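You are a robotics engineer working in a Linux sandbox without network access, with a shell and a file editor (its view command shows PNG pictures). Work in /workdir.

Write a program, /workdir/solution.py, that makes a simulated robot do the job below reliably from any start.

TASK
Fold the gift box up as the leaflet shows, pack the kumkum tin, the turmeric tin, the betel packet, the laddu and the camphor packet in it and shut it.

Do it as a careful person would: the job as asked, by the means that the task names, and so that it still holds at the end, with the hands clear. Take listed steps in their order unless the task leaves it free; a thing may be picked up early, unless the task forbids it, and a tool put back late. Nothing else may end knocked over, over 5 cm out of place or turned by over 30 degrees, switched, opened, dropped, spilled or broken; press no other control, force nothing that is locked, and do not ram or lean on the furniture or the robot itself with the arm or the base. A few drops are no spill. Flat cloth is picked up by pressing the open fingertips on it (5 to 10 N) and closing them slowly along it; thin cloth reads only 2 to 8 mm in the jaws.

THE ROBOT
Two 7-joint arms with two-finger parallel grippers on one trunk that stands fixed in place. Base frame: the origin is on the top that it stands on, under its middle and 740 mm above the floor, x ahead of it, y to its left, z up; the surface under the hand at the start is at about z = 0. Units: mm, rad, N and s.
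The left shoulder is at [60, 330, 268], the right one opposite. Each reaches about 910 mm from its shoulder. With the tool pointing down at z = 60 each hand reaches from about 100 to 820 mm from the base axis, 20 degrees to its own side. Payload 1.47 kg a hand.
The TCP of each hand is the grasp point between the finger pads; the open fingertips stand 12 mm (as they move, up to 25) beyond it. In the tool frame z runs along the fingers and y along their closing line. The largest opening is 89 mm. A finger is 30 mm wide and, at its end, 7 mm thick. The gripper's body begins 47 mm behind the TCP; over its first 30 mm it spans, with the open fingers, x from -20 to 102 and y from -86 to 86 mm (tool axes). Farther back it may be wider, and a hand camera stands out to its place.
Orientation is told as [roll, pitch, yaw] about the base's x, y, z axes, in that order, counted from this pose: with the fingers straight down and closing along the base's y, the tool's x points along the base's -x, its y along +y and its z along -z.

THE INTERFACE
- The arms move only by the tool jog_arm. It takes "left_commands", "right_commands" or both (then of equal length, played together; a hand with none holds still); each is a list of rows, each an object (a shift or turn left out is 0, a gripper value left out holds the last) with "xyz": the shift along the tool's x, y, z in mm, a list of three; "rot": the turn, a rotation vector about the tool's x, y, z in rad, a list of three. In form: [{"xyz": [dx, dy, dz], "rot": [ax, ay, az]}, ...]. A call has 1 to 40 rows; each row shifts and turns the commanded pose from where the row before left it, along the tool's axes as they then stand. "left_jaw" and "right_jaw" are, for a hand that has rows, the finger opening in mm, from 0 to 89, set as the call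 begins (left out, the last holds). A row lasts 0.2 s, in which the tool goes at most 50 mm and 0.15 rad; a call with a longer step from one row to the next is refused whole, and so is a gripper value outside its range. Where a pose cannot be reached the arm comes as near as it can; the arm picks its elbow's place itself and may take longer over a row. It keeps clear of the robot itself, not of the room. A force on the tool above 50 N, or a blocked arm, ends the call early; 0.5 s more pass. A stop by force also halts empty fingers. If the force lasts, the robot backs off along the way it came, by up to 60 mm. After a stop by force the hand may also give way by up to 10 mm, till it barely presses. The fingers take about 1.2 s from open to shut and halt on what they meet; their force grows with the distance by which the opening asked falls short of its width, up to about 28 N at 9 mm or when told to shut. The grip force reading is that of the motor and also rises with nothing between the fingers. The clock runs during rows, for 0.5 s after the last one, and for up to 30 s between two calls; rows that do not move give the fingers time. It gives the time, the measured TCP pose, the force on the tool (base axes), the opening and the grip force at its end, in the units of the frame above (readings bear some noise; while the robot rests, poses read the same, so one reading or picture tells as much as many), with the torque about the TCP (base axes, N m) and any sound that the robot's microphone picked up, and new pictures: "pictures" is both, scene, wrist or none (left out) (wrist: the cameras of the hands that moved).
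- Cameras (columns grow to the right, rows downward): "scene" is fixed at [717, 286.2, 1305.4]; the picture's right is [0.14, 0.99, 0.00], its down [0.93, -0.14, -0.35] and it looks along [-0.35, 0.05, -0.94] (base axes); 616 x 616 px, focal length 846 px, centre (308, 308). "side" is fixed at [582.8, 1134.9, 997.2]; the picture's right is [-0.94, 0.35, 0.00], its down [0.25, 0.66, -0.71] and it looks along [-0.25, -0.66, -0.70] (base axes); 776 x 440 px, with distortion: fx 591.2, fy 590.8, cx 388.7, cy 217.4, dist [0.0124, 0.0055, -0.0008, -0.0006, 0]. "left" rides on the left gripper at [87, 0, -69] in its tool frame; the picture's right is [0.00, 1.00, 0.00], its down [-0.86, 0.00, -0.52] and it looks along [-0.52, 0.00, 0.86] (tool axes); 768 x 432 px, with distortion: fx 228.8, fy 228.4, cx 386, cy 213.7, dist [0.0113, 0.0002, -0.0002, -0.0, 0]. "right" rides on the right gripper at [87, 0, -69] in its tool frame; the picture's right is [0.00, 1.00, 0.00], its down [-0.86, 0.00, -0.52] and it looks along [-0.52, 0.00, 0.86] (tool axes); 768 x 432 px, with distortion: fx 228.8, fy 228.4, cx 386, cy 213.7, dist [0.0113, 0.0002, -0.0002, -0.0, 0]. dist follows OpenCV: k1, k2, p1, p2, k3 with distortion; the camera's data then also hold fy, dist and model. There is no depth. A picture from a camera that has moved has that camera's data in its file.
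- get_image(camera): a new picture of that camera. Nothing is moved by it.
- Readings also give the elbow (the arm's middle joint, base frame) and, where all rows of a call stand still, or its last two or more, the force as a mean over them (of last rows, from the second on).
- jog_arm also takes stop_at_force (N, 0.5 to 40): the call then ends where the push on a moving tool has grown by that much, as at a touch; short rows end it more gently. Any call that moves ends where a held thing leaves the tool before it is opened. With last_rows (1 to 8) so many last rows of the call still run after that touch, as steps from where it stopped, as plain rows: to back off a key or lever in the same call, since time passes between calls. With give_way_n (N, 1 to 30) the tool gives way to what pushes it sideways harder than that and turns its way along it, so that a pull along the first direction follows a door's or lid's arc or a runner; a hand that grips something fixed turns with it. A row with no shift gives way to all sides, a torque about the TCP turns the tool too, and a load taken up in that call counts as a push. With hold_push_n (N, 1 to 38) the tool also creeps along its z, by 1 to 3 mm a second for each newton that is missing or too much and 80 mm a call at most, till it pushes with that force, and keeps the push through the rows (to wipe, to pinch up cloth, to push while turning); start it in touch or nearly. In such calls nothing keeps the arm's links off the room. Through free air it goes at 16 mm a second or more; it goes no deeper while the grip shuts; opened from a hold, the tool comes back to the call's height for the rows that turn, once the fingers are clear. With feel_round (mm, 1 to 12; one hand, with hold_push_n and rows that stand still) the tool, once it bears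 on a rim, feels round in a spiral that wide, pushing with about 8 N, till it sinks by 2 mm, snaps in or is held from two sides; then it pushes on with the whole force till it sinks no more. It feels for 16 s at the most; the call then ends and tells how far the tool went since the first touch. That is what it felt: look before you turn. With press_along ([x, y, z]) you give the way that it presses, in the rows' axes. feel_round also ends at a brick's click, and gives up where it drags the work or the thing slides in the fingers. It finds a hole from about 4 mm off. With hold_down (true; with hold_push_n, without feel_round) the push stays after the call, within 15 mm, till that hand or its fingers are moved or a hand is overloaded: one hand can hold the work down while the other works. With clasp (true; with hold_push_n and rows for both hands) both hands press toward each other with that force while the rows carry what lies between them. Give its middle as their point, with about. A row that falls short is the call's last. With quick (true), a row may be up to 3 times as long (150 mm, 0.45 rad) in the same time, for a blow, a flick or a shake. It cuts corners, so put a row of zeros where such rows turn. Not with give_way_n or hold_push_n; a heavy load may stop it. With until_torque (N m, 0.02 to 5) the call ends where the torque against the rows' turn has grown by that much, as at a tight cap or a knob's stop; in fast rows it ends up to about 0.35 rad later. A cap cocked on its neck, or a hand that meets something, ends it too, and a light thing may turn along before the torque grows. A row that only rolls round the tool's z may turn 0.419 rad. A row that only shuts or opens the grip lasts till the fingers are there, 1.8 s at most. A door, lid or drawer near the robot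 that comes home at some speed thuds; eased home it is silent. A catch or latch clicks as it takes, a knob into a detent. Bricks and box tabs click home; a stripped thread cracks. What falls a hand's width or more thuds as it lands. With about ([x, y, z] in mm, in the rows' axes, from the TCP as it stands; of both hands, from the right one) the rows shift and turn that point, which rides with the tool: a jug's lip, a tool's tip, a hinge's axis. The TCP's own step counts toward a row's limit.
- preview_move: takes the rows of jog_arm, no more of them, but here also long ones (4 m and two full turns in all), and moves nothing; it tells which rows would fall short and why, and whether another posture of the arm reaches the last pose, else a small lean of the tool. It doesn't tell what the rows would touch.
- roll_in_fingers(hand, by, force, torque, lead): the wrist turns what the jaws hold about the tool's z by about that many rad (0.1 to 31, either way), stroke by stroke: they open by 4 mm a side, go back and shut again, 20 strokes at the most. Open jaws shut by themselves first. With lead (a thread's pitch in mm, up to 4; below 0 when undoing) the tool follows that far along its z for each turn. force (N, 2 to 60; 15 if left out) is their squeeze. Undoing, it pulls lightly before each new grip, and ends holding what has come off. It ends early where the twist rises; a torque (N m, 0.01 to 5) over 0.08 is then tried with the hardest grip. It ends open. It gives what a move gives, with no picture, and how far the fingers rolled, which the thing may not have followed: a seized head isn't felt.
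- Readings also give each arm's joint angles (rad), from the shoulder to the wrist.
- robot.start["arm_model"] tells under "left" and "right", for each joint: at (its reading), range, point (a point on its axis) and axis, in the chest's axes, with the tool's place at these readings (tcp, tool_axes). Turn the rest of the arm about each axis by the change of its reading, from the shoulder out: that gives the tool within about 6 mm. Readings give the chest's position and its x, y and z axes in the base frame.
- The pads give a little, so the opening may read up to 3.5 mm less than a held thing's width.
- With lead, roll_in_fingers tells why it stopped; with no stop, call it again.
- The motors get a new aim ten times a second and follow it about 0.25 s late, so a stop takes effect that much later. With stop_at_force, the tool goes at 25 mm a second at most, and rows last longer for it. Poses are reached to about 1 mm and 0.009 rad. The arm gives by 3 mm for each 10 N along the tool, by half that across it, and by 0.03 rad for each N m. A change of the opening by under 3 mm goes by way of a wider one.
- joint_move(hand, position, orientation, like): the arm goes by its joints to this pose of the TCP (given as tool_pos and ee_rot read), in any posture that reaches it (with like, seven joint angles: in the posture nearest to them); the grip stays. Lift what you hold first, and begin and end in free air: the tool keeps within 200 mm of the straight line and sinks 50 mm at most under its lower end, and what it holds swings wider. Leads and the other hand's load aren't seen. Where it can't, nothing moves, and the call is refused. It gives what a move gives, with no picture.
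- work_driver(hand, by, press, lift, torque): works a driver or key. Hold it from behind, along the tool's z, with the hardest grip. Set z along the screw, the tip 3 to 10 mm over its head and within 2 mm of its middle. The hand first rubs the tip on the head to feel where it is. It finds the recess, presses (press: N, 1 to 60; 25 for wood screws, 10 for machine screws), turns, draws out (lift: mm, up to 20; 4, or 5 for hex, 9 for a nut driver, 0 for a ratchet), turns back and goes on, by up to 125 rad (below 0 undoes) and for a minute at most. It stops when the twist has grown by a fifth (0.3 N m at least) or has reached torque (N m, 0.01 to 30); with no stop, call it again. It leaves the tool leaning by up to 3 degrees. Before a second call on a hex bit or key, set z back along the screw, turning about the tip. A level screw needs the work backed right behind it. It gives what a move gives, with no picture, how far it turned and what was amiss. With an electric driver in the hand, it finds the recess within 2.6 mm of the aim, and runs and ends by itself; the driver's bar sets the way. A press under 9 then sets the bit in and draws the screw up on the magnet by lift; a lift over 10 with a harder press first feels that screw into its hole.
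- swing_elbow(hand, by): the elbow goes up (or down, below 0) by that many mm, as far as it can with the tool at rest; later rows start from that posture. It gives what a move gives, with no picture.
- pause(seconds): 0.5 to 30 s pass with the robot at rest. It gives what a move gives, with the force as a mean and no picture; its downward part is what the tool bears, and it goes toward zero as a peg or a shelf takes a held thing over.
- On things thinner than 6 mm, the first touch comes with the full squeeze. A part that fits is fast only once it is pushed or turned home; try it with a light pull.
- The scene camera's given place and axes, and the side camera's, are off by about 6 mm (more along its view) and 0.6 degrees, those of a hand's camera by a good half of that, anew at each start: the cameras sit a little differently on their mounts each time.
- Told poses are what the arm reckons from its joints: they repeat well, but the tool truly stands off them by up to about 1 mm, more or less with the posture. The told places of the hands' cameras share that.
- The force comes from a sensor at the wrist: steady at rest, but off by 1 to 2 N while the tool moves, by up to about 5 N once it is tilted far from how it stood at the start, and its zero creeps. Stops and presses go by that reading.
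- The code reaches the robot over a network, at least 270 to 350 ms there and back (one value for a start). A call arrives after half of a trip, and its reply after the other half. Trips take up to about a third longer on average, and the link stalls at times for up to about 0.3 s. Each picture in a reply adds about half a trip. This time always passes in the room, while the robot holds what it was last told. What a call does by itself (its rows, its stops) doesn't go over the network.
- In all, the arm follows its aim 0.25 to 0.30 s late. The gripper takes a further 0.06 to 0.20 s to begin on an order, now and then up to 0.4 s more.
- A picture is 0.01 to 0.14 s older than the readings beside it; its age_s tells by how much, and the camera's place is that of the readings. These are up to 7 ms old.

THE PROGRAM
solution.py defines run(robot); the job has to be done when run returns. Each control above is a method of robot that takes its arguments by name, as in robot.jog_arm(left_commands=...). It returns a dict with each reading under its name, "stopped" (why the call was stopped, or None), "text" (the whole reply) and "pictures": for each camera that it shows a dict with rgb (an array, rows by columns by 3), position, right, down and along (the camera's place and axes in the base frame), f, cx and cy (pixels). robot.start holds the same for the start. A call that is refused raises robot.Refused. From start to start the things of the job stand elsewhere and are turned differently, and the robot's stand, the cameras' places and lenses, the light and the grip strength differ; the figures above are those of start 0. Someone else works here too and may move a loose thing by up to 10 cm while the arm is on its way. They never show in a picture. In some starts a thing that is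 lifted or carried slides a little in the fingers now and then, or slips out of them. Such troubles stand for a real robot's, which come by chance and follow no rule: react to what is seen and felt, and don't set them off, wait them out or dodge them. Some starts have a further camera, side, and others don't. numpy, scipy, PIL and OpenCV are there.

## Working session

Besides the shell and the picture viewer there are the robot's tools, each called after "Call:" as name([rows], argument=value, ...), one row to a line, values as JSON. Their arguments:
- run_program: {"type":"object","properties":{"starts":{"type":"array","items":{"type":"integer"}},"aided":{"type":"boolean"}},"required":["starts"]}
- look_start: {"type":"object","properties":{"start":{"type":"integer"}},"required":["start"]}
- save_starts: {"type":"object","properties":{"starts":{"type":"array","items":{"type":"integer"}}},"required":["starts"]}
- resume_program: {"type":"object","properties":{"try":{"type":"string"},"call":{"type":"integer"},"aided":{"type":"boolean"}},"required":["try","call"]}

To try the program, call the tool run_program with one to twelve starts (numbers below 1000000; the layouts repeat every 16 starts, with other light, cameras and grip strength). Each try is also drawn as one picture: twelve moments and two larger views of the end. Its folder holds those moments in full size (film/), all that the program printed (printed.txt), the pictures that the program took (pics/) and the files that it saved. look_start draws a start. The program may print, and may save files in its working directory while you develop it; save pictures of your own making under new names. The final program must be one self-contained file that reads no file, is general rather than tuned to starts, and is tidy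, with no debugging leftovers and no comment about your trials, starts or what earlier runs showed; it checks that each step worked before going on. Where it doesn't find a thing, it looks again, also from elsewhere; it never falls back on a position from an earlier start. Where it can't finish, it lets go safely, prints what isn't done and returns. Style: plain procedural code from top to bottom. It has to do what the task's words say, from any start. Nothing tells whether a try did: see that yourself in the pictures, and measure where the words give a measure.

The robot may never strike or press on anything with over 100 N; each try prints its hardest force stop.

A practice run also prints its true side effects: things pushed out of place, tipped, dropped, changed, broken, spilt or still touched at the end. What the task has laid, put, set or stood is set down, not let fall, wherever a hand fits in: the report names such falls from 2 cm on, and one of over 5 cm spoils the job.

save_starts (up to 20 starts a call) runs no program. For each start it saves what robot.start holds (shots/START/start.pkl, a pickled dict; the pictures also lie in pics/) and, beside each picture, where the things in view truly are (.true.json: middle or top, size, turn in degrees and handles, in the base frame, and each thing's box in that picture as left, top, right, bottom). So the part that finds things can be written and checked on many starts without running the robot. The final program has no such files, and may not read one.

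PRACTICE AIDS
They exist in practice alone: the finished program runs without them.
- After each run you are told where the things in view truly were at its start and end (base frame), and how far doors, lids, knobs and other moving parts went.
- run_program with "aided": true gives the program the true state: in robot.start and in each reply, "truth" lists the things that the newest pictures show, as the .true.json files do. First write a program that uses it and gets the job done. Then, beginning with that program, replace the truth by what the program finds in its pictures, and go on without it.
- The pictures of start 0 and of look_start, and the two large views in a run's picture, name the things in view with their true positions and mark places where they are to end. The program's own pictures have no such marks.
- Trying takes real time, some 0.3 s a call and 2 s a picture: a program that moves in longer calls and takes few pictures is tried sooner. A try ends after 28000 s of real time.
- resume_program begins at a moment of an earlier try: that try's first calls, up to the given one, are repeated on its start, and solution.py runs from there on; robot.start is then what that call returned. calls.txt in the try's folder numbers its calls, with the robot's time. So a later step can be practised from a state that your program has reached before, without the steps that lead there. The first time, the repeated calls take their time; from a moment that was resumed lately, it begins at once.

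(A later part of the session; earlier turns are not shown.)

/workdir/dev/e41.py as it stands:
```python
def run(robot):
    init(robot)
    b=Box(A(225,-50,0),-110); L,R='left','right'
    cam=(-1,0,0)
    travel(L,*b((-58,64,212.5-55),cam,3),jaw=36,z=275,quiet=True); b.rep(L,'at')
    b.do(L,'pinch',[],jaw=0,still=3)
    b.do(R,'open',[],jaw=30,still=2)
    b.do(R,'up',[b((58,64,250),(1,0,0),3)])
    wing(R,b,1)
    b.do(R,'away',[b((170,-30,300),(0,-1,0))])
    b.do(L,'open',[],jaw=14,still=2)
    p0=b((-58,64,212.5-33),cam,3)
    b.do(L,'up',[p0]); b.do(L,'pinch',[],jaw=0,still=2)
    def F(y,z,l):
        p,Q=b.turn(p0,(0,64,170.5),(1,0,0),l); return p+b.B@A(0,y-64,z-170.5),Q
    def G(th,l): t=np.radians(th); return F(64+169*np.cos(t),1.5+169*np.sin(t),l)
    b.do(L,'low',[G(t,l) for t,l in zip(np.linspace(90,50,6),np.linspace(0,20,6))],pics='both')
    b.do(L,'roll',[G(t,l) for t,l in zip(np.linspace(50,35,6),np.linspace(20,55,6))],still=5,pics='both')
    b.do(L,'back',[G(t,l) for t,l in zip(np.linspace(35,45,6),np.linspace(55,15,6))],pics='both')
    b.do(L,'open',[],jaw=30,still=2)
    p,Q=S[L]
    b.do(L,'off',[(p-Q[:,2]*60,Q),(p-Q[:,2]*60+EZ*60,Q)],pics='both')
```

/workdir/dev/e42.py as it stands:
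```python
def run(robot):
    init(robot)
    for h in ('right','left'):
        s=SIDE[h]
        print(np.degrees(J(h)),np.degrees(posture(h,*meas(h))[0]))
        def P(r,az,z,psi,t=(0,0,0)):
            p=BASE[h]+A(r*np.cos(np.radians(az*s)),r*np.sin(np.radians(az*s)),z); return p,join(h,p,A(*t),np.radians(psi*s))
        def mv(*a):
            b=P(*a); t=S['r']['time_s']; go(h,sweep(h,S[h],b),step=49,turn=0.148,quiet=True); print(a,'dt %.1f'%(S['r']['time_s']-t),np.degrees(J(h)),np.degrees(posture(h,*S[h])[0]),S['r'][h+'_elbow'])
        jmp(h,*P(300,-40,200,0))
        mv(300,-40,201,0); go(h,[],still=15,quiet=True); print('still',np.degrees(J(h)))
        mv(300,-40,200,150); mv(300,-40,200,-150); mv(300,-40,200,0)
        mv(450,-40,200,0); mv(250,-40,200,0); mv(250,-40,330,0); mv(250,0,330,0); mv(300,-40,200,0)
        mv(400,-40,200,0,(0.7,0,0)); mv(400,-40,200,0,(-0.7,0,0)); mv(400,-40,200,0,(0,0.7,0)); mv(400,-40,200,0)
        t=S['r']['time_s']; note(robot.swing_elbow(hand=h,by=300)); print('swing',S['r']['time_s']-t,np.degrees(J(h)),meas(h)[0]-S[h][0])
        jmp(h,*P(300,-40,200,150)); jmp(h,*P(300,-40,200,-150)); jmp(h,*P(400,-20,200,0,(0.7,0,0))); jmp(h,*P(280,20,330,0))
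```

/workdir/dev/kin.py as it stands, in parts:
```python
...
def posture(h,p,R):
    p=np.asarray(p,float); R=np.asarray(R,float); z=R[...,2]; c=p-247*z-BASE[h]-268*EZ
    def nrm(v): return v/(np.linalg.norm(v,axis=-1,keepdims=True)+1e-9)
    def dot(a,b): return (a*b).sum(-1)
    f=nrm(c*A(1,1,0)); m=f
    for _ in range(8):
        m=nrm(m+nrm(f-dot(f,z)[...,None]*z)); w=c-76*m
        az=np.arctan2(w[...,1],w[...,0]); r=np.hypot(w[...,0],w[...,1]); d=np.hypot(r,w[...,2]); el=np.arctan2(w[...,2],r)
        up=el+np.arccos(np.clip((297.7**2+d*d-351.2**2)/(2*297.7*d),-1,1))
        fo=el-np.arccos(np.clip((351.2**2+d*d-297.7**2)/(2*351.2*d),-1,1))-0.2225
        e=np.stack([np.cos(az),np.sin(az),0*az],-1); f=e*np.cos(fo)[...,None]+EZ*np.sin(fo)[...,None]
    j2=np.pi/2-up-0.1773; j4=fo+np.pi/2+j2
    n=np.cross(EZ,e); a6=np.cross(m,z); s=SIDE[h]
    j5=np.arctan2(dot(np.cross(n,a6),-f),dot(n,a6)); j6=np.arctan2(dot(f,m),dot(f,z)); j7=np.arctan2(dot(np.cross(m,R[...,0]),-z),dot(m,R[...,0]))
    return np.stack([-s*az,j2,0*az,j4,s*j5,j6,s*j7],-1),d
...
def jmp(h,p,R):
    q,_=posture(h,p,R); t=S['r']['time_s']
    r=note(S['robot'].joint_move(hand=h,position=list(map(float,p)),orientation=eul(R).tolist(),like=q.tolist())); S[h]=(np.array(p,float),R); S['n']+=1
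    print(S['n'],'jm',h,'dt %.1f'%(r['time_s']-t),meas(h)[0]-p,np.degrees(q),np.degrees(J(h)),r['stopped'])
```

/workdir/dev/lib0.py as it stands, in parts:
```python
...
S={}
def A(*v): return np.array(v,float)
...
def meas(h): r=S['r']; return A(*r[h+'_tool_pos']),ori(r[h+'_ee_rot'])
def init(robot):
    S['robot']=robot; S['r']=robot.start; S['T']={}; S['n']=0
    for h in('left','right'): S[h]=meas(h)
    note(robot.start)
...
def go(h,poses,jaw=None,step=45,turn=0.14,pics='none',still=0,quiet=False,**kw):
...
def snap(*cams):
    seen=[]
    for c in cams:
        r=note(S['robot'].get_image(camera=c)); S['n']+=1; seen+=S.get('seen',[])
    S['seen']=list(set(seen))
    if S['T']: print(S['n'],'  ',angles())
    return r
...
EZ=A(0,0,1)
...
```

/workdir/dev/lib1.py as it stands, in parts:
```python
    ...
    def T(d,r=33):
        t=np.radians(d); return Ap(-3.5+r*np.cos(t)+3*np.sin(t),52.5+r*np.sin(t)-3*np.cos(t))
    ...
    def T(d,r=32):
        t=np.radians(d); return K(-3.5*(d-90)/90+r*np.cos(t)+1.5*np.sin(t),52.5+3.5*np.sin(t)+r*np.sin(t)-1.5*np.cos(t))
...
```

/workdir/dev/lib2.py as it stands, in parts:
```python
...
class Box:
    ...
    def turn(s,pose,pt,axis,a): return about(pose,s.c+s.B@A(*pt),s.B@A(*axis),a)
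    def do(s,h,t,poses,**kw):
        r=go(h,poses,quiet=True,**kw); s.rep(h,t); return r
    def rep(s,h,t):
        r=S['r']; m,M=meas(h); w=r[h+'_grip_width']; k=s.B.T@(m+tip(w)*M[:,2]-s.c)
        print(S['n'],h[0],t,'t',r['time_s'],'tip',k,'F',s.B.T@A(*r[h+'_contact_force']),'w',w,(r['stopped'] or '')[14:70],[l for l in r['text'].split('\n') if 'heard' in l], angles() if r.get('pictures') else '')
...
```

Call:
run_program(starts=[6], aided=true)

```text
start 6: the program crashed; ended at 66 s after 22 calls; force stops 0; side effects: none; picture: runs/060_start6/film.png
truly, at the start (base frame, mm): gift box middle [587.0, 462.0, 2.0], turned -127.0 degrees; kumkum tin middle [439.0, 122.0, 19.0], turned 19.0 degrees; gift box inside top [588.0, 461.0, 3.0], turned -127.0 degrees; turmeric tin middle [507.0, 169.0, 19.0], turned 23.0 degrees; betel packet middle [360.0, 256.0, 19.0], turned 31.0 degrees; laddu middle [435.0, 211.0, 24.0], turned 27.0 degrees; camphor packet middle [434.0, 302.0, 19.0], turned 35.0 degrees; gift box right front ear middle [439.0, 415.0, 2.0], turned to -0.0 degrees (shut 90.0, open 0.0); gift box inner wall middle [470.0, 551.0, 2.0], turned to -0.0 degrees (shut 90.0, open 0.0); gift box wall top middle [492.0, 534.0, 2.0], turned to -0.0 degrees (shut 90.0, open 0.0); gift box front wall middle [515.0, 516.0, 2.0], turned to -0.0 degrees (shut 90.0, open 0.0); gift box right side middle [510.0, 361.0, 2.0], turned to 0.0 degrees (shut 90.0, open 0.0); gift box left front ear middle [592.0, 618.0, 2.0], turned to -0.0 degrees (shut 90.0, open 0.0); gift box leaflet middle [459.0, 803.0, 133.0], turned 36.0 degrees; purple felt board middle [435.0, 211.0, 5.0], turned 29.0 degrees; gift box right back ear middle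 [582.0, 307.0, 2.0], turned to 0.0 degrees (shut 90.0, open 0.0)
truly, at the end (base frame, mm): gift box middle [587.0, 462.0, 2.0], turned -127.0 degrees; kumkum tin middle [439.0, 122.0, 19.0], turned 19.0 degrees; gift box inside top [588.0, 461.0, 3.0], turned -127.0 degrees; turmeric tin middle [507.0, 169.0, 19.0], turned 23.0 degrees; betel packet middle [360.0, 256.0, 19.0], turned 31.0 degrees; laddu middle [435.0, 211.0, 24.0], turned 27.0 degrees; camphor packet middle [434.0, 302.0, 19.0], turned 35.0 degrees; gift box right front ear middle [439.0, 415.0, 2.0], turned to -0.0 degrees (shut 90.0, open 0.0); gift box inner wall middle [470.0, 551.0, 2.0], turned to -0.0 degrees (shut 90.0, open 0.0); gift box wall top middle [492.0, 534.0, 2.0], turned to -0.0 degrees (shut 90.0, open 0.0); gift box front wall middle [515.0, 516.0, 2.0], turned to -0.0 degrees (shut 90.0, open 0.0); gift box right side middle [510.0, 361.0, 2.0], turned to 0.0 degrees (shut 90.0, open 0.0); gift box left front ear middle [592.0, 618.0, 2.0], turned to -0.0 degrees (shut 90.0, open 0.0); gift box leaflet middle [459.0, 803.0, 133.0], turned 36.0 degrees; gift box right back ear middle [582.0, 307.0, 2.0], turned to 0.0 degrees (shut 90.0, open 0.0); gift box back wall middle [659.0, 408.0, 2.0], turned to -0.0 degrees (shut 90.0, open 0.0)
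truly, parts that move: gift box right front ear turns from 90 (shut) to 0 (open) degrees: -0 at the start, -0 to -0 on the way, -0 at the end; gift box inner wall turns from 90 (shut) to 0 (open) degrees: -0 at the start, -0 to -0 on the way, -0 at the end; gift box wall top turns from 90 (shut) to 0 (open) degrees: -0 at the start, -0 to -0 on the way, -0 at the end; gift box front wall turns from 90 (shut) to 0 (open) degrees: -0 at the start, -0 to -0 on the way, -0 at the end; gift box right side turns from 90 (shut) to 0 (open) degrees: 0 at the start, 0 to 0 on the way, 0 at the end; gift box left front ear turns from 90 (shut) to 0 (open) degrees: -0 at the start, -0 to -0 on the way, -0 at the end; gift box right back ear turns from 90 (shut) to 0 (open) degrees: 0 at the start, 0 to 0 on the way, 0 at the end; gift box back wall turns from 90 (shut) to 0 (open) degrees: -0 at the start, -0 to -0 on the way, -0 at the end
  0.   42.7  -0.   88.    0. ] [172.1, -554.9, 428.0]
(250, 0, 330, 0) dt 2.2 [ 85.2 -75.6 -36.5 132.  -39.1 114.4  56.2] [  0.  -45.2   0.   42.7  -0.   88.   -0. ] [67.8, -605.1, 382.0]
(300, -40, 200, 0) dt 2.1 [114.4 -69.  -55.8 146.4 -50.7  89.6  46.9] [ 40.  -32.6   0.   28.7   0.   61.4   0. ] [207.9, -552.0, 400.9]
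(400, -40, 200, 0, (0.7, 0, 0)) dt 2.0 [106.  -88.6 -75.4 149.1 -66.1  57.5  55.5] [ 25.5 -20.8   0.   29.3  54.9  45.3 -30.8] [189.1, -597.0, 288.1]
(400, -40, 200, 0, (-0.7, 0, 0)) dt 3.2 [171.2 -46.4 -96.1 102.8 -50.3 116.9  32.2] [ 53.8  13.6   0.   72.7 -22.4  93.    5.9] [281.0, -310.9, 466.1]
(400, -40, 200, 0, (0, 0.7, 0)) dt 2.6 [146.  -62.4 -89.6 102.  -26.  100.6  39.5] [28.6 16.5  0.  77.1 18.1 96.7 -4.1] [304.9, -430.9, 404.2]
(400, -40, 200, 0) dt 2.1 [128.4 -55.  -70.1 129.3 -51.   81.6  40.6] [ 40.  -11.4   0.   46.1   0.   57.5  -0. ] [241.0, -479.9, 451.0]
swing 1.7999999999999972 [ 93.7 -18.1 -50.3 133.3 -16.   59.7  12.8] [-0.2  0.5  0.3]
17 jm right dt 3.3 [0.1 0.2 0. ] [ 40.  -32.6   0.   28.7   0.   61.4 150. ] [-21.9 -55.1  51.2 148.1  40.6  77.6 113.1] None
18 jm right dt 5.9 [-0.  -0.1  0.1] [  40.   -32.6    0.    28.7    0.    61.4 -150. ] [  58.9  -34.   -17.3  150.9  -10.8   62.5 -140.5] None
19 jm right dt 3.3 [ 0.1  0.6 -0.2] [  0.7 -11.5   0.   39.6  47.5  60.9 -23.5] [-19.7 -12.1  19.4 140.   51.1  63.8 -26. ] None
20 jm right dt 2.8 [ 0.4  0.1 -0.5] [-20.  -39.1  -0.   46.1   0.   85.2  -0. ] [ 61.1 -68.3 -40.4 129.7 -39.2 107.8  49.3] None
[-46.8 -19.   19.3 124.2   6.4  73.8 149.7] [-24.5 -17.8   0.   55.7  -0.1  73.5 155.5]
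Traceback (most recent call last):
  File "solution.py", line 457, in run
    jmp(h,*P(300,-40,200,0))
    ~~~^^^^^^^^^^^^^^^^^^^^^
  File "solution.py", line 446, in jmp
    r=note(S['robot'].joint_move(hand=h,position=list(map(float,p)),orientation=eul(R).tolist(),like=q.tolist())); S[h]=(np.array(p,float),R); S['n']+=1
           ~~~~~~~~~~~~~~~~~~~~~^^^^^^^^^^^^^^^^^^^^^^^^^^^^^^^^^^^^^^^^^^^^^^^^^^^^^^^^^^^^^^^^^^^^^^^^^^^^^^^^
Refused: it found no way there; nothing moved
```

```bash
cd /workdir; head -12 runs/060_start6/printed.txt | cut -c1-200; sed -i 's/j4=fo+np.pi\/2+j2/j4=np.pi\/2-fo-j2/' dev/kin.py; cat dev/lib0.py dev/lib1.py dev/lib2.py dev/kin.py dev/e42.py > solution.py
```

```text
[  45.7    4.1    3.3   93.2   -0.2   82.6 -131. ] [  48.8    4.1    0.    86.9    0.    82.7 -131.2]
1 jm right dt 4.6 [-0.2 -0.  -0.3] [ 40.  -32.6   0.   28.7   0.   61.4   0. ] [122.6 -80.4 -56.6 145.1 -56.7 100.1  53.7] None
(300, -40, 201, 0) dt 1.0 [122.5 -80.3 -56.4 145.  -56.5 100.1  53.6] [ 40.  -32.7   0.   28.9   0.   61.6   0. ] [249.9, -546.0, 346.0]
still [122.5 -80.3 -56.4 145.  -56.5 100.1  53.6]
(300, -40, 200, 150) dt 5.1 [ 85.9 -43.1 -40.  149.5 -28.4  68.8 175.6] [ 40.  -32.6   0.   28.7   0.   61.4 150. ] [82.0, -503.1, 509.9]
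(300, -40, 200, -150) dt 10.0 [131.7 -93.2 -54.7 143.6 -62.1 112.7 -90.4] [  40.   -32.6    0.    28.7    0.    61.4 -150. ] [288.0, -521.1, 281.9]
(300, -40, 200, 0) dt 5.0 [112.2 -66.2 -55.2 146.6 -48.9  87.3  45.1] [ 40.  -32.6   0.   28.7   0.   61.4   0. ] [197.1, -551.0, 414.0]
(450, -40, 200, 0) dt 1.6 [139.  -53.7 -78.  119.2 -52.8  82.2  39. ] [40.  -2.   0.  56.1  0.  58.  -0. ] [267.0, -441.9, 450.1]
(250, -40, 200, 0) dt 1.9 [104.6 -73.4 -47.6 154.5 -45.5  91.1  45.6] [ 40.  -45.3   0.   21.4   0.   66.7  -0. ] [165.1, -582.0, 386.0]
(250, -40, 330, 0) dt 1.4 [109.7 -65.8 -34.8 133.9 -32.8 104.7  44.1] [ 40.  -45.2   0.   42.7  -0.   88.    0. ] [172.1, -554.9, 428.0]
(250, 0, 330, 0) dt 2.2 [ 85.2 -75.6 -36.5 132.  -39.1 114.4  56.2] [  0.  -45.2   0.   42.7  -0.   88.   -0. ] [67.8, -605.1, 382.0]
(300, -40, 200, 0) dt 2.1 [114.4 -69.  -55.8 146.4 -50.7  89.6  46.9] [ 40.  -32.6   0.   28.7   0.   61.4   0. ] [207.9, -552.0, 400.9]
```

Call:
run_program(starts=[6])

```text
start 6: the program ran to its end; ended at 131 s after 42 calls; force stops 0; side effects: none; picture: runs/061_start6/film.png
truly, at the start (base frame, mm): gift box middle [587.0, 462.0, 2.0], turned -127.0 degrees; kumkum tin middle [439.0, 122.0, 19.0], turned 19.0 degrees; gift box inside top [588.0, 461.0, 3.0], turned -127.0 degrees; turmeric tin middle [507.0, 169.0, 19.0], turned 23.0 degrees; betel packet middle [360.0, 256.0, 19.0], turned 31.0 degrees; laddu middle [435.0, 211.0, 24.0], turned 27.0 degrees; camphor packet middle [434.0, 302.0, 19.0], turned 35.0 degrees; gift box right front ear middle [439.0, 415.0, 2.0], turned to -0.0 degrees (shut 90.0, open 0.0); gift box inner wall middle [470.0, 551.0, 2.0], turned to -0.0 degrees (shut 90.0, open 0.0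); gift box wall top middle [492.0, 534.0, 2.0], turned to -0.0 degrees (shut 90.0, open 0.0); gift box front wall middle [515.0, 516.0, 2.0], turned to -0.0 degrees (shut 90.0, open 0.0); gift box right side middle [510.0, 361.0, 2.0], turned to 0.0 degrees (shut 90.0, open 0.0); gift box left front ear middle [592.0, 618.0, 2.0], turned to -0.0 degrees (shut 90.0, open 0.0); gift box leaflet middle [459.0, 803.0, 133.0], turned 36.0 degrees; purple felt board middle [435.0, 211.0, 5.0], turned 29.0 degrees; gift box right back ear middle [582.0, 307.0, 2.0], turned to 0.0 degrees (shut 90.0, open 0.0)
truly, at the end (base frame, mm): gift box middle [587.0, 462.0, 2.0], turned -127.0 degrees; kumkum tin middle [439.0, 122.0, 19.0], turned 19.0 degrees; gift box inside top [588.0, 461.0, 3.0], turned -127.0 degrees; turmeric tin middle [507.0, 169.0, 19.0], turned 23.0 degrees; betel packet middle [360.0, 256.0, 19.0], turned 31.0 degrees; laddu middle [435.0, 211.0, 24.0], turned 27.0 degrees; camphor packet middle [434.0, 302.0, 19.0], turned 35.0 degrees; gift box right front ear middle [439.0, 415.0, 2.0], turned to -0.0 degrees (shut 90.0, open 0.0); gift box inner wall middle [470.0, 551.0, 2.0], turned to -0.0 degrees (shut 90.0, open 0.0); gift box right side middle [510.0, 361.0, 2.0], turned to 0.0 degrees (shut 90.0, open 0.0); gift box wall top middle [492.0, 534.0, 2.0], turned to -0.0 degrees (shut 90.0, open 0.0); gift box front wall middle [515.0, 516.0, 2.0], turned to -0.0 degrees (shut 90.0, open 0.0); purple felt board middle [435.0, 211.0, 5.0], turned 29.0 degrees; gift box right back ear middle [582.0, 307.0, 2.0], turned to 0.0 degrees (shut 90.0, open 0.0)
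truly, parts that move: gift box right front ear turns from 90 (shut) to 0 (open) degrees: -0 at the start, -0 to -0 on the way, -0 at the end; gift box inner wall turns from 90 (shut) to 0 (open) degrees: -0 at the start, -0 to -0 on the way, -0 at the end; gift box wall top turns from 90 (shut) to 0 (open) degrees: -0 at the start, -0 to -0 on the way, -0 at the end; gift box front wall turns from 90 (shut) to 0 (open) degrees: -0 at the start, -0 to -0 on the way, -0 at the end; gift box right side turns from 90 (shut) to 0 (open) degrees: 0 at the start, 0 to 0 on the way, 0 at the end; gift box left front ear turns from 90 (shut) to 0 (open) degrees: -0 at the start, -0 to -0 on the way, -0 at the end; gift box right back ear turns from 90 (shut) to 0 (open) degrees: 0 at the start, 0 to 0 on the way, 0 at the end; gift box back wall turns from 90 (shut) to 0 (open) degrees: -0 at the start, -0 to -0 on the way, -0 at the end
.2  -0.1] None
(300, -40, 201, 0) dt 1.1 [ 39.9 -32.6   0.1 151.1   0.1  61.6  -0.1] [ 40.  -32.7  -0.  151.1   0.   61.6   0. ] [-26.9, 403.3, 542.9]
still [ 39.9 -32.6   0.1 151.1   0.1  61.5  -0.1]
(300, -40, 200, 150) dt 5.1 [  7.7 -37.5  29.  150.5  19.1  64.6 133.2] [ 40.  -32.6  -0.  151.3   0.   61.4 150. ] [-84.1, 323.9, 528.2]
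(300, -40, 200, -150) dt 10.2 [  71.6  -37.3  -28.5  150.4  -18.5   64.5 -133.6] [  40.   -32.6   -0.   151.3    0.    61.4 -150. ] [38.9, 472.1, 528.9]
(300, -40, 200, 0) dt 5.1 [ 39.2 -32.8   0.6 151.3   0.5  61.4  -0.7] [ 40.  -32.6  -0.  151.3   0.   61.4   0. ] [-29.0, 402.1, 543.0]
(450, -40, 200, 0) dt 1.6 [ 38.5  -1.8   1.5 123.8   0.2  58.2  -0.4] [ 40.   -2.   -0.  123.9   0.   58.    0. ] [93.2, 302.0, 562.9]
(250, -40, 200, 0) dt 1.9 [ 39.9 -45.7   0.  158.9   0.1  66.5  -0.5] [ 40.  -45.3  -0.  158.6   0.   66.7   0. ] [-73.0, 441.1, 510.1]
(250, -40, 330, 0) dt 1.4 [ 39.2 -45.5   0.4 137.3   0.4  88.   -0.8] [ 40.  -45.2  -0.  137.3  -0.   88.    0. ] [-74.1, 439.0, 510.9]
(250, 0, 330, 0) dt 2.1 [ 20.3 -46.8 -12.7 136.9  -9.2  89.2  11.6] [ -0.  -45.2   0.  137.3   0.   88.    0. ] [-103.1, 402.8, 506.1]
(300, -40, 200, 0) dt 2.0 [ 42.  -32.7  -1.7 151.2  -1.2  61.5   0.8] [ 40.  -32.6  -0.  151.3   0.   61.4   0. ] [-24.1, 408.0, 542.9]
(400, -40, 200, 0, (0.7, 0, 0)) dt 2.1 [ 45.3  13.7   9.5 107.1 -24.   93.8   7.1] [ 53.8  13.6  -0.  107.3 -22.4  93.    5.9] [138.0, 238.9, 539.9]
(400, -40, 200, 0, (-0.7, 0, 0)) dt 3.0 [ 45.7 -22.4 -18.7 151.6  47.1  39.7 -25.4] [ 25.5 -20.8  -0.  150.7  54.9  45.3 -30.8] [25.9, 389.1, 558.1]
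(400, -40, 200, 0, (0, 0.7, 0)) dt 2.5 [ 42.5  17.2 -15.7 102.4  21.   98.2  -7. ] [ 28.6  16.5  -0.  102.9  18.1  96.7  -4.1] [169.0, 249.0, 532.8]
(400, -40, 200, 0) dt 2.0 [ 49.4 -11.7  -8.9 133.9  -1.9  57.5   1.4] [ 40.  -11.4  -0.  133.9   0.   57.5   0. ] [60.9, 342.1, 565.2]
swing 1.1999999999999886 [ 49.4 -11.6  -9.  133.9  -1.9  57.6   1.4] [-0.4 -0.7  0.6]
37 jm left dt 3.9 [ 0.1  0.2 -0.6] [ 40.  -32.6  -0.  151.3   0.   61.4 150. ] [ 36.9 -32.6   2.9 151.3   1.6  61.3 148.8] None
38 jm left dt 6.8 [-0.1 -0.3 -0.5] [  40.   -32.6   -0.   151.3    0.    61.4 -150. ] [  41.9  -32.6   -1.8  151.3   -0.9   61.2 -149. ] None
39 jm left dt 4.2 [ 0.1 -0.1 -0.1] [ 37.7   6.4  -0.  117.7 -30.8  84.1  10.6] [ 35.1   6.4   2.7 117.7 -31.1  84.2  10.7] None
40 jm left dt 2.1 [-0.4 -0.1 -0.3] [-20.  -39.1   0.  133.9   0.   85.2  -0. ] [-19.3 -39.2  -0.5 134.1  -0.2  85.    0.4] None
```

```bash
cd /workdir; cat >> dev/kin.py <<'EOF'
def travel(h,p,R,z=150,jaw=None,quiet=True,**kw):
    p0,R0=S[h]
    if p0[2]<z-1 or jaw is not None: go(h,[(A(p0[0],p0[1],max(p0[2],z)),R0)],quiet=True,jaw=jaw,still=1*(p0[2]>=z-1))
    jmp(h,A(p[0],p[1],max(p[2],z)),R)
    if p[2]<z: return go(h,[(p,R)],quiet=True,**kw)
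EOF
cat dev/lib0.py dev/lib1.py dev/lib2.py dev/kin.py dev/e41.py > solution.py
```

```text
(no output)
```

Call:
resume_program(try="057_start6", call=179, aided=true)

```text
start 6: the program ran to its end; ended at 473 s after 11 calls; force stops 0; side effects: gift box lid is still touched; gift box flap is still touched; gift box right dust is still touched; picture: runs/062_start6/film.png
truly, at the start (base frame, mm): gift box middle [587.0, 462.0, 2.0], turned -127.0 degrees; kumkum tin middle [439.0, 122.0, 19.0], turned 19.0 degrees; gift box inside top [588.0, 461.0, 3.0], turned -127.0 degrees; turmeric tin middle [507.0, 169.0, 19.0], turned 23.0 degrees; betel packet middle [360.0, 256.0, 19.0], turned 31.0 degrees; laddu middle [435.0, 211.0, 24.0], turned 27.0 degrees; camphor packet middle [434.0, 302.0, 19.0], turned 35.0 degrees; gift box right front ear middle [439.0, 415.0, 2.0], turned to -0.0 degrees (shut 90.0, open 0.0); gift box inner wall middle [470.0, 551.0, 2.0], turned to -0.0 degrees (shut 90.0, open 0.0); gift box wall top middle [492.0, 534.0, 2.0], turned to -0.0 degrees (shut 90.0, open 0.0); gift box front wall middle [515.0, 516.0, 2.0], turned to -0.0 degrees (shut 90.0, open 0.0); gift box right side middle [510.0, 361.0, 2.0], turned to 0.0 degrees (shut 90.0, open 0.0); gift box left front ear middle [592.0, 618.0, 2.0], turned to -0.0 degrees (shut 90.0, open 0.0); gift box leaflet middle [459.0, 803.0, 133.0], turned 36.0 degrees; purple felt board middle [435.0, 211.0, 5.0], turned 29.0 degrees; gift box right back ear middle [582.0, 307.0, 2.0], turned to 0.0 degrees (shut 90.0, open 0.0)
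truly, at the end (base frame, mm): gift box middle [208.0, -40.0, 2.0], turned -111.0 degrees; kumkum tin middle [442.0, 126.0, 19.0], turned 20.0 degrees; gift box inside top [210.0, -41.0, 3.0], turned -111.0 degrees; turmeric tin middle [509.0, 174.0, 19.0], turned 24.0 degrees; betel packet middle [361.0, 259.0, 19.0], turned 32.0 degrees; laddu middle [437.0, 215.0, 24.0], turned 28.0 degrees; camphor packet middle [434.0, 306.0, 19.0], turned 36.0 degrees; gift box right lid wing middle [230.0, -151.0, 113.0], turned to 94.7 degrees (shut 90.0, open 0.0); gift box lid flap middle [284.0, -70.0, 190.0], turned to 1.1 degrees (shut 90.0, open 0.0); gift box left lid wing middle [301.0, 32.0, 113.0], turned to 78.4 degrees (shut 90.0, open 0.0); gift box lid middle [282.0, -69.0, 110.0], turned to 14.3 degrees (shut 90.0, open 0.0); gift box right back ear middle [239.0, -130.0, 27.0], turned to 88.6 degrees (shut 90.0, open 0.0); gift box right side middle [171.0, -135.0, 27.0], turned to 89.6 degrees (shut 90.0, open 0.0); gift box left back ear middle [292.0, 6.0, 28.0], turned to 88.4 degrees (shut 90.0, open 0.0); gift box back wall middle [274.0, -66.0, 26.0], turned to 74.2 degrees (shut 90.0, open 0.0); gift box right front ear middle [125.0, -85.0, 27.0], turned to 89.6 degrees (shut 90.0, open 0.0)
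truly, parts that move: gift box right front ear turns from 90 (shut) to 0 (open) degrees: -0 at the start, -0 to 89.6 on the way, 89.6 at the end; gift box inner wall turns from 90 (shut) to 0 (open) degrees: -0 at the start, -0 to -0 on the way, -0 at the end; gift box wall top turns from 90 (shut) to 0 (open) degrees: -0 at the start, -0 to 86.3 on the way, 86.3 at the end; gift box front wall turns from 90 (shut) to 0 (open) degrees: -0 at the start, -0 to -0 on the way, -0 at the end; gift box right side turns from 90 (shut) to 0 (open) degrees: 0 at the start, 0 to 89.6 on the way, 89.6 at the end; gift box left front ear turns from 90 (shut) to 0 (open) degrees: -0 at the start, -0 to 89.6 on the way, 89.6 at the end; gift box right back ear turns from 90 (shut) to 0 (open) degrees: 0 at the start, 0 to 88.9 on the way, 88.6 at the end; gift box lid flap turns from 90 (shut) to 0 (open) degrees: -0.6 at the start, -0.6 to 1.5 on the way, 1.1 at the end
2 jm left dt 2.6 [ 0.3 -0.1  0.5] [ 54.8 -10.   -0.  119.9  -0.   70.1 124.8] [ 52.1 -10.    2.4 119.8   0.6  70.2 124.2] None
3 l at t 457.9 tip [-57.7  63.3 157.2] F [ 0.  -0.1 -0.3] w 35.9  [] 
4 l pinch t 460.2 tip [-57.7  63.7 157.3] F [-0.   1.6 -0.1] w 3.1  [] 
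5 r open t 461.8 tip [ 58.1  63.7 157.5] F [-0.7  0.4  0. ] w 30.0  [] 
6 r up t 463.2 tip [ 58.4  64.3 249.8] F [-0.7  0.4 -0.1] w 30.0  [] 
8 jm right dt 1.5 [-0.1  0.2 -0.3] [ 31.9 -48.8   0.  145.6  -0.   83.2 141.9] [ 28.7 -48.9   2.3 145.7   1.7  83.1 140. ] None
9 r behind t 468.1 tip [131.4  88.4 120.3] F [-0.8  0.   0.6] w 0.0  [] 
10 r w90 t 471.3 tip [111.1  35.6 118.6] F [4.7 1.7 0.1] w 0.0  [] box [208.0, -40.0, 2.0] yaw -111.0 tilt 0 | bw=74 lbe=88 llw=78 l=15 lf=1 rbe=88 rfe=90 rlw=86 rs=90
SHORT [-10.4 -30.4  -1.4] ["right hand out of reach, approached as far as the arm can: row 2 (row 2: the arm would meet the robot's body; short by 7.0 mm and 0.0 rad)", "right joints allow a turn about the tool's z of: [0.0, -6.283]"] [-0.627, -1.934, 1.005, 2.8, 1.15, 2.096, 3.067]
```

```bash
cd /workdir; cat >> dev/kin.py <<'EOF'
def wing(h,b,sx,top=157,yl=64,z=122,mode=0):
    H=A(sx*97,yl,z)
    if mode==0: cam,d,hx,hy=(0,-1,0),(-sx*np.sin(0.28),0,-np.cos(0.28)),7,15
    else: cam,d,hx,hy=(sx,0,0),(0,np.sin(0.4),-np.cos(0.4)),15,7
    def Q(a):
        t=np.radians(a); e=A(sx*np.cos(t),-np.sin(t),0); n=A(sx*np.sin(t),np.cos(t),0)
        off=A(sx*hx,hy*np.interp(a,[70,110],[1,-1]),0)
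        r=np.interp(a,[0,60,90,125],[31,33,26,33])
        return b(H+r*e+1.5*n+off,cam,0,d)
    p=Q(0); p=(p[0]+b.B@A(sx*2,16,0)*1,p[1])
    travel(h,*p,jaw=0,z=290,quiet=True); b.rep(h,'behind')
    b.do(h,'w90',[Q(a) for a in np.linspace(0,90,7)],turn=0.149,pics='both')
    b.do(h,'wtop',[Q(a) for a in np.linspace(100,top,6)],still=8,pics='both')
    b.do(h,'off',[Q(120),b(H+A(sx*25,-65,0),cam,0,d),b(H+A(sx*40,-70,130),cam,0,d)],pics='both')
EOF
cat dev/lib0.py dev/lib1.py dev/lib2.py dev/kin.py dev/e41.py > solution.py; grep -n "" runs/062_start6/calls.txt | tail -12
```

```text
179:179 451.3 s jog_arm
180:180 453.9 s jog_arm
181:181 456.5 s joint_move
182:182 457.9 s jog_arm
183:183 460.2 s jog_arm
184:184 461.8 s jog_arm
185:185 463.2 s jog_arm
186:186 464.9 s jog_arm
187:187 466.4 s joint_move
188:188 468.1 s jog_arm
189:189 471.3 s jog_arm
190:190 472.9 s jog_arm
```

Call:
resume_program(try="057_start6", call=179, aided=true)

```text
start 6: the program ran to its end; ended at 508 s after 21 calls; force stops 0; side effects: none; picture: runs/063_start6/film.png
truly, at the start (base frame, mm): gift box middle [587.0, 462.0, 2.0], turned -127.0 degrees; kumkum tin middle [439.0, 122.0, 19.0], turned 19.0 degrees; gift box inside top [588.0, 461.0, 3.0], turned -127.0 degrees; turmeric tin middle [507.0, 169.0, 19.0], turned 23.0 degrees; betel packet middle [360.0, 256.0, 19.0], turned 31.0 degrees; laddu middle [435.0, 211.0, 24.0], turned 27.0 degrees; camphor packet middle [434.0, 302.0, 19.0], turned 35.0 degrees; gift box right front ear middle [439.0, 415.0, 2.0], turned to -0.0 degrees (shut 90.0, open 0.0); gift box inner wall middle [470.0, 551.0, 2.0], turned to -0.0 degrees (shut 90.0, open 0.0); gift box wall top middle [492.0, 534.0, 2.0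], turned to -0.0 degrees (shut 90.0, open 0.0); gift box front wall middle [515.0, 516.0, 2.0], turned to -0.0 degrees (shut 90.0, open 0.0); gift box right side middle [510.0, 361.0, 2.0], turned to 0.0 degrees (shut 90.0, open 0.0); gift box left front ear middle [592.0, 618.0, 2.0], turned to -0.0 degrees (shut 90.0, open 0.0); gift box leaflet middle [459.0, 803.0, 133.0], turned 36.0 degrees; purple felt board middle [435.0, 211.0, 5.0], turned 29.0 degrees; gift box right back ear middle [582.0, 307.0, 2.0], turned to 0.0 degrees (shut 90.0, open 0.0)
truly, at the end (base frame, mm): gift box middle [242.0, -55.0, 2.0], turned -110.0 degrees; kumkum tin middle [442.0, 126.0, 19.0], turned 20.0 degrees; gift box inside top [244.0, -56.0, 3.0], turned -110.0 degrees; turmeric tin middle [509.0, 174.0, 19.0], turned 24.0 degrees; betel packet middle [361.0, 259.0, 19.0], turned 32.0 degrees; laddu middle [437.0, 215.0, 24.0], turned 28.0 degrees; camphor packet middle [434.0, 306.0, 19.0], turned 36.0 degrees; gift box lid flap middle [381.0, -105.0, 159.0], turned to 38.0 degrees (shut 90.0, open 0.0); gift box left lid wing middle [384.0, 1.0, 94.0], turned to 78.4 degrees (shut 90.0, open 0.0); gift box lid middle [364.0, -99.0, 84.0], turned to 33.4 degrees (shut 90.0, open 0.0); gift box right lid wing middle [315.0, -186.0, 94.0], turned to 84.9 degrees (shut 90.0, open 0.0); gift box left back ear middle [327.0, -8.0, 28.0], turned to 84.1 degrees (shut 90.0, open 0.0); gift box back wall middle [323.0, -84.0, 16.0], turned to 33.7 degrees (shut 90.0, open 0.0); gift box left side middle [277.0, 41.0, 27.0], turned to 89.0 degrees (shut 90.0, open 0.0); gift box right back ear middle [277.0, -145.0, 27.0], turned to 85.1 degrees (shut 90.0, open 0.0); gift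 box wall top middle [185.0, -34.0, 53.0], turned to 86.3 degrees (shut 90.0, open 0.0)
truly, parts that move: gift box right front ear turns from 90 (shut) to 0 (open) degrees: -0 at the start, -0 to 89.6 on the way, 89.6 at the end; gift box inner wall turns from 90 (shut) to 0 (open) degrees: -0 at the start, -0 to 92.9 on the way, 92.9 at the end; gift box wall top turns from 90 (shut) to 0 (open) degrees: -0 at the start, -0 to 86.3 on the way, 86.3 at the end; gift box front wall turns from 90 (shut) to 0 (open) degrees: -0 at the start, -0 to 89.4 on the way, 89.4 at the end; gift box right side turns from 90 (shut) to 0 (open) degrees: 0 at the start, 0 to 89.6 on the way, 89.6 at the end; gift box left front ear turns from 90 (shut) to 0 (open) degrees: -0 at the start, -0 to 89.6 on the way, 89.6 at the end; gift box right back ear turns from 90 (shut) to 0 (open) degrees: 0 at the start, 0 to 88.9 on the way, 85.1 at the end; gift box lid flap turns from 90 (shut) to 0 (open) degrees: -0.6 at the start, -0.6 to 72.5 on the way, 38 at the end
2 jm left dt 2.5 [ 0.5 -0.4  0.4] [ 54.8 -10.   -0.  119.9  -0.   70.1 124.8] [ 52.4  -9.9   2.3 119.8   0.3  70.1 124.7] None
3 l at t 457.9 tip [-57.5  63.9 157.9] F [ 0.1 -0.2  0. ] w 35.9  [] 
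4 l pinch t 460.1 tip [-57.8  64.  157.3] F [-0.2  1.3 -0.1] w 3.1  [] 
5 r open t 462.0 tip [ 58.   63.9 157.5] F [-0.6  0.3  0.2] w 30.0  [] 
6 r up t 463.5 tip [ 58.2  63.7 249.7] F [-0.7  0.3  0.1] w 30.0  [] 
8 jm right dt 6.9 [-0.   0.3 -0.2] [  15.7  -61.3    0.   154.    13.3   78.  -146. ] [  18.1  -61.3   -1.4  154.2   11.7   77.5 -144.3] None
9 r behind t 473.6 tip [136.7  96.2 122.2] F [-0.6  0.5  0.7] w 0.0  [] 
10 r w90 t 475.8 tip [107.1  38.4 121.3] F [4.6 3.6 0.5] w 0.0  [] box [203.0, -35.0, 2.0] yaw -113.0 tilt 0 | bw=72 lbe=88 llw=78 ls=89 l=15 lf=2 rbe=88 rlw=84 rs=90
11 r wtop t 479.8 tip [ 75.1  33.8 121.3] F [ 2.2 -1.7  0.7] w 0.0  [] box [211.0, -42.0, 2.0] yaw -110.0 tilt 0 | bw=74 lbe=88 llw=78 l=15 lf=2 rbe=88 rfe=90 rlw=150 rs=90
12 r off t 483.0 tip [137.   -6.2 252.1] F [-0.3  0.8  0.6] w 0.0  [] box [211.0, -45.0, 2.0] yaw -110.0 tilt 1 | bw=75 lbe=88 llw=78 ls=89 l=14 lf=1 rbe=89 rlw=85 wt=86
13 r away t 485.3 tip [169.9 -28.9 299.7] F [-0.6  0.2  0. ] w 0.0  [] 
14 l open t 487.0 tip [-58.4  63.7 157.3] F [-0.5 -0.1 -0.4] w 14.4  [] 
15 l up t 488.1 tip [-57.9  63.7 178.9] F [-0.1 -0.  -0.5] w 14.0  [] 
16 l pinch t 494.1 tip [-58.   63.7 179.3] F [ 0.1 -0.5 -0.2] w 3.1  [] 
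17 l low t 496.2 tip [-57.5 170.8 142.1] F [-0.5 -0.5  3.5] w 3.5  [] box [272.0, -66.0, 8.0] yaw -110.0 tilt 5 | bw=36 lbe=84 llw=78 ls=89 l=53 lf=25 rbe=86 rlw=85 wt=86
18 l roll t 501.1 tip [-56.4 199.8 113.5] F [-0.5  4.2 15.1] w 3.5  [] box [284.0, -71.0, 39.0] yaw -110.0 tilt 36 | bw=36 fw=89 iw=93 lbe=84 llw=78 ls=89 l=73 lf=72 wt=86
19 l back t 503.5 tip [-57.2 180.9 129.7] F [ 0.3 -0.4 -0.1] w 2.7  [] box [243.0, -56.0, 10.0] yaw -110.0 tilt 8 | bw=34 lbe=84 llw=78 ls=89 l=37 lf=42 rbe=85 rlw=85 wt=86
20 l open t 505.4 tip [-58.  180.9 129.7] F [ 0.1 -0.2  0. ] w 30.0  [] 
21 l off t 507.2 tip [-58.9 165.7 247.8] F [-0.4  0.1  0. ] w 30.0  [] box [242.0, -55.0, 2.0] yaw -110.0 tilt 0 | bw=34 lbe=84 llw=78 ls=89 l=33 lf=38 rbe=85 rlw=85 wt=86
```

```bash
cd /workdir; sed -n '190,193p' runs/063_start6/calls.txt; cat > dev/e43.py <<'EOF'
def run(robot):
    init(robot)
    b=Box(A(225,-50,0),-110); L,R='left','right'
    cam=(-1,0,0)
    travel(R,*b((50,-72,20),(1,0,0),50),jaw=50,z=200); b.rep(R,'at')
    b.do(R,'pinch',[b((50,-60.5,20),(1,0,0),10)],jaw=0,still=2,step=3)
    b.do(L,'open',[],jaw=14,still=2)
    p0=b((-58,64,212.5-33),cam,3)
    b.do(L,'up',[p0]); b.do(L,'pinch',[],jaw=0,still=2)
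    def F(y,z,l):
        p,Q=b.turn(p0,(0,64,170.5),(1,0,0),l); return p+b.B@A(0,y-64,z-170.5),Q
    def G(th,l): t=np.radians(th); return F(64+169*np.cos(t),1.5+169*np.sin(t),l)
    b.do(L,'low',[G(t,l) for t,l in zip(np.linspace(90,25,8),np.linspace(0,15,8))],pics='both')
    b.do(L,'roll',[G(t,l) for t,l in zip(np.linspace(25,22,5),np.linspace(15,48,5))],still=5,pics='both')
    b.do(L,'back',[G(t,l) for t,l in zip(np.linspace(22,45,6),np.linspace(48,15,6))],pics='both')
    b.do(L,'open',[],jaw=30,still=2)
    p,Q=S[L]
    b.do(L,'off',[(p-Q[:,2]*60,Q),(p-Q[:,2]*60+EZ*60,Q)],pics='both')
EOF
cat dev/lib0.py dev/lib1.py dev/lib2.py dev/kin.py dev/e43.py > solution.py
```

```text
190 479.8 s jog_arm
191 483.0 s jog_arm
192 485.3 s jog_arm
193 487.0 s jog_arm
```

Call:
resume_program(try="063_start6", call=192, aided=true)

```text
start 6: the program ran to its end; ended at 513 s after 12 calls; force stops 0; side effects: gift box front is still touched; gift box inner is still touched; picture: runs/064_start6/film.png
truly, at the start (base frame, mm): gift box middle [587.0, 462.0, 2.0], turned -127.0 degrees; kumkum tin middle [439.0, 122.0, 19.0], turned 19.0 degrees; gift box inside top [588.0, 461.0, 3.0], turned -127.0 degrees; turmeric tin middle [507.0, 169.0, 19.0], turned 23.0 degrees; betel packet middle [360.0, 256.0, 19.0], turned 31.0 degrees; laddu middle [435.0, 211.0, 24.0], turned 27.0 degrees; camphor packet middle [434.0, 302.0, 19.0], turned 35.0 degrees; gift box right front ear middle [439.0, 415.0, 2.0], turned to -0.0 degrees (shut 90.0, open 0.0); gift box inner wall middle [470.0, 551.0, 2.0], turned to -0.0 degrees (shut 90.0, open 0.0); gift box wall top middle [492.0, 534.0, 2.0], turned to -0.0 degrees (shut 90.0, open 0.0); gift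 box front wall middle [515.0, 516.0, 2.0], turned to -0.0 degrees (shut 90.0, open 0.0); gift box right side middle [510.0, 361.0, 2.0], turned to 0.0 degrees (shut 90.0, open 0.0); gift box left front ear middle [592.0, 618.0, 2.0], turned to -0.0 degrees (shut 90.0, open 0.0); gift box leaflet middle [459.0, 803.0, 133.0], turned 36.0 degrees; purple felt board middle [435.0, 211.0, 5.0], turned 29.0 degrees; gift box right back ear middle [582.0, 307.0, 2.0], turned to 0.0 degrees (shut 90.0, open 0.0)
truly, at the end (base frame, mm): gift box middle [225.0, -51.0, 2.0], turned -110.0 degrees; kumkum tin middle [442.0, 126.0, 19.0], turned 20.0 degrees; gift box inside top [227.0, -51.0, 3.0], turned -110.0 degrees; turmeric tin middle [509.0, 174.0, 19.0], turned 24.0 degrees; betel packet middle [361.0, 259.0, 19.0], turned 32.0 degrees; laddu middle [437.0, 215.0, 24.0], turned 28.0 degrees; camphor packet middle [434.0, 306.0, 19.0], turned 36.0 degrees; gift box right front ear middle [143.0, -98.0, 28.0], turned to 89.6 degrees (shut 90.0, open 0.0); gift box wall top middle [168.0, -30.0, 54.0], turned to 86.2 degrees (shut 90.0, open 0.0); gift box inner wall middle [171.0, -31.0, 29.0], turned to 94.3 degrees (shut 90.0, open 0.0); gift box front wall middle [165.0, -29.0, 28.0], turned to 89.5 degrees (shut 90.0, open 0.0); gift box right side middle [191.0, -146.0, 28.0], turned to 89.5 degrees (shut 90.0, open 0.0); gift box left front ear middle [193.0, 38.0, 28.0], turned to 89.6 degrees (shut 90.0, open 0.0); gift box right back ear middle [259.0, -141.0, 27.0], turned to 85.6 degrees (shut 90.0, open 0.0); gift box lid flap middle [401.0, -114.0, 133.0], turned to 58.1 degrees (shut 90.0, open 0.0); gift box back wall middle [305.0, -79.0, 17.0], turned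 to 37.1 degrees (shut 90.0, open 0.0)
truly, parts that move: gift box right front ear turns from 90 (shut) to 0 (open) degrees: -0 at the start, -0 to 89.6 on the way, 89.6 at the end; gift box inner wall turns from 90 (shut) to 0 (open) degrees: -0 at the start, -0 to 94.3 on the way, 94.3 at the end; gift box wall top turns from 90 (shut) to 0 (open) degrees: -0 at the start, -0 to 86.3 on the way, 86.2 at the end; gift box front wall turns from 90 (shut) to 0 (open) degrees: -0 at the start, -0 to 90.1 on the way, 89.5 at the end; gift box right side turns from 90 (shut) to 0 (open) degrees: 0 at the start, 0 to 89.6 on the way, 89.5 at the end; gift box left front ear turns from 90 (shut) to 0 (open) degrees: -0 at the start, -0 to 89.7 on the way, 89.6 at the end; gift box right back ear turns from 90 (shut) to 0 (open) degrees: 0 at the start, 0 to 89.2 on the way, 85.6 at the end; gift box lid flap turns from 90 (shut) to 0 (open) degrees: -0.6 at the start, -2.9 to 113.8 on the way, 58.1 at the end
2 jm right dt 3.1 [ 0.5 -0.5 -0.2] [  72.7  -40.     0.   155.8    0.    64.2 -177.3] [  76.3  -40.3   -3.5  156.    -2.4   64.2 -175.2] None
3 r at t 493.0 tip [ 49.8 -72.4  20.1] F [-0.5  0.6  0.4] w 49.9  [] 
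4 r pinch t 495.0 tip [ 50.4 -60.8  19.7] F [-0.3 -2.2  0. ] w 9.8  [] 
5 l open t 496.5 tip [-58.2  64.  157.3] F [ 0.1  0.4 -0.1] w 14.0  [] 
6 l up t 497.6 tip [-57.8  64.5 179. ] F [ 0.   0.5 -0.4] w 14.0  [] 
7 l pinch t 499.2 tip [-57.9  64.2 179.1] F [-0.1  0.7  0.1] w 2.7  [] 
8 l low t 501.6 tip [-57.5 215.4  81.4] F [ 0.8 -0.5  0.8] w 2.7  [] box [225.0, -51.0, 2.0] yaw -110.0 tilt 0 | fw=90 iw=94 llw=78 l=7 lf=77 rbe=86 rfe=90 rs=90 wt=86
9 l roll t 505.7 tip [-57.8 214.3  70.9] F [-0.2  1.7  1.2] w 3.1  [] box [225.0, -51.0, 2.0] yaw -110.0 tilt 0 | bw=19 fw=90 iw=94 llw=78 l=6 lf=114 rbe=86 rs=90 wt=86
10 l back t 508.3 tip [-57.6 181.4 129.6] F [0.7 0.9 0.4] w 2.7  [] box [225.0, -51.0, 2.0] yaw -110.0 tilt 0 | bw=41 fw=90 iw=94 llw=78 l=7 lf=58 rbe=86 rs=90 wt=86
11 l open t 510.4 tip [-57.6 181.6 129.2] F [0.3 0.3 0.2] w 30.0  [] 
12 l off t 512.1 tip [-57.7 166.  247.2] F [ 0.2  0.2 -0.5] w 30.0  [] box [225.0, -51.0, 2.0] yaw -110.0 tilt 0 | bw=37 fw=90 iw=94 lfe=90 ls=89 lf=58 rbe=86 rs=90 wt=86
```

```bash
cd /workdir; tail -1 runs/064_start6/calls.txt; cat >> dev/kin.py <<'EOF'
def closing(b,Ah,Bh):
    def sn(a): return np.sin(np.radians(a))
    def cs(a): return np.cos(np.radians(a))
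    def K(y,z,l): return b((0,y+15*cs(l),z-15*sn(l)),(0,1,0),0,(0,-sn(l),-cs(l)))
    def Lid(lam,s): return K(64-s*cs(lam)+1.5*sn(lam),52.5+s*sn(lam)+1.5*cs(lam),min(20,lam-8))
    def Fa(y,z): return b((0,y-15,z),(0,-1,0))
    def lam():
        m,M=meas(Bh); k=b.B.T@(m+24.4*M[:,2]-15*M[:,0]-b.c); return np.degrees(np.arctan2(k[2]-54,64-k[1]))
    return sn,cs,K,Lid,Fa,lam
EOF
cat > dev/e44.py <<'EOF'
def run(robot):
    init(robot)
    o=Box(A(225,-50,0),-110); b=Box(A(270,-60,0),-110); L,R='left','right'
    travel(L,*Box(A(200,200,0),-110)((0,0,250),(0,-1,0)),jaw=0,z=260)
    b.do(R,'shift',[o((50,-60.5,23),(1,0,0),10),b((50,-60.5,23),(1,0,0),10),b((50,-60.5,20),(1,0,0),10)],step=25)
    b.do(R,'open',[],jaw=36,still=2)
    sn,cs,K,Lid,Fa,lam=closing(b,L,R)
    def C(a,gap=0): return K(64+169*cs(a)+2+gap-22*sn(20),1.5+169*sn(a)-22*cs(20),20)
    travel(R,*C(42,20),jaw=0,z=230); b.rep(R,'behind')
    travel(L,*Fa(-71,25),z=150); b.do(L,'stop',[Fa(-66,25)])
    b.do(R,'c70',[C(a) for a in np.linspace(42,70,6)],pics='scene')
    b.do(R,'c92',[K(64+r*cs(a)+1.5,1.5+r*sn(a),20) for a,r in zip(np.linspace(72,92,6),np.linspace(146,110,6))],pics='scene')
    b.do(R,'l62',[Lid(l,s) for l,s in zip(np.linspace(82,62,4),np.linspace(57,54,4))],pics='both')
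    b.do(R,'l48',[Lid(l,52) for l in np.linspace(58,48,4)],pics='both'); print(lam())
    b.do(L,'out',[Fa(-100,30),Fa(-100,80)],pics='both')
    b.do(R,'l30',[Lid(l,52) for l in np.linspace(44,28,5)],pics='both'); print(lam())
    snap('side')
EOF
cat dev/lib0.py dev/lib1.py dev/lib2.py dev/kin.py dev/e44.py > solution.py
```

```text
204 512.1 s jog_arm
```

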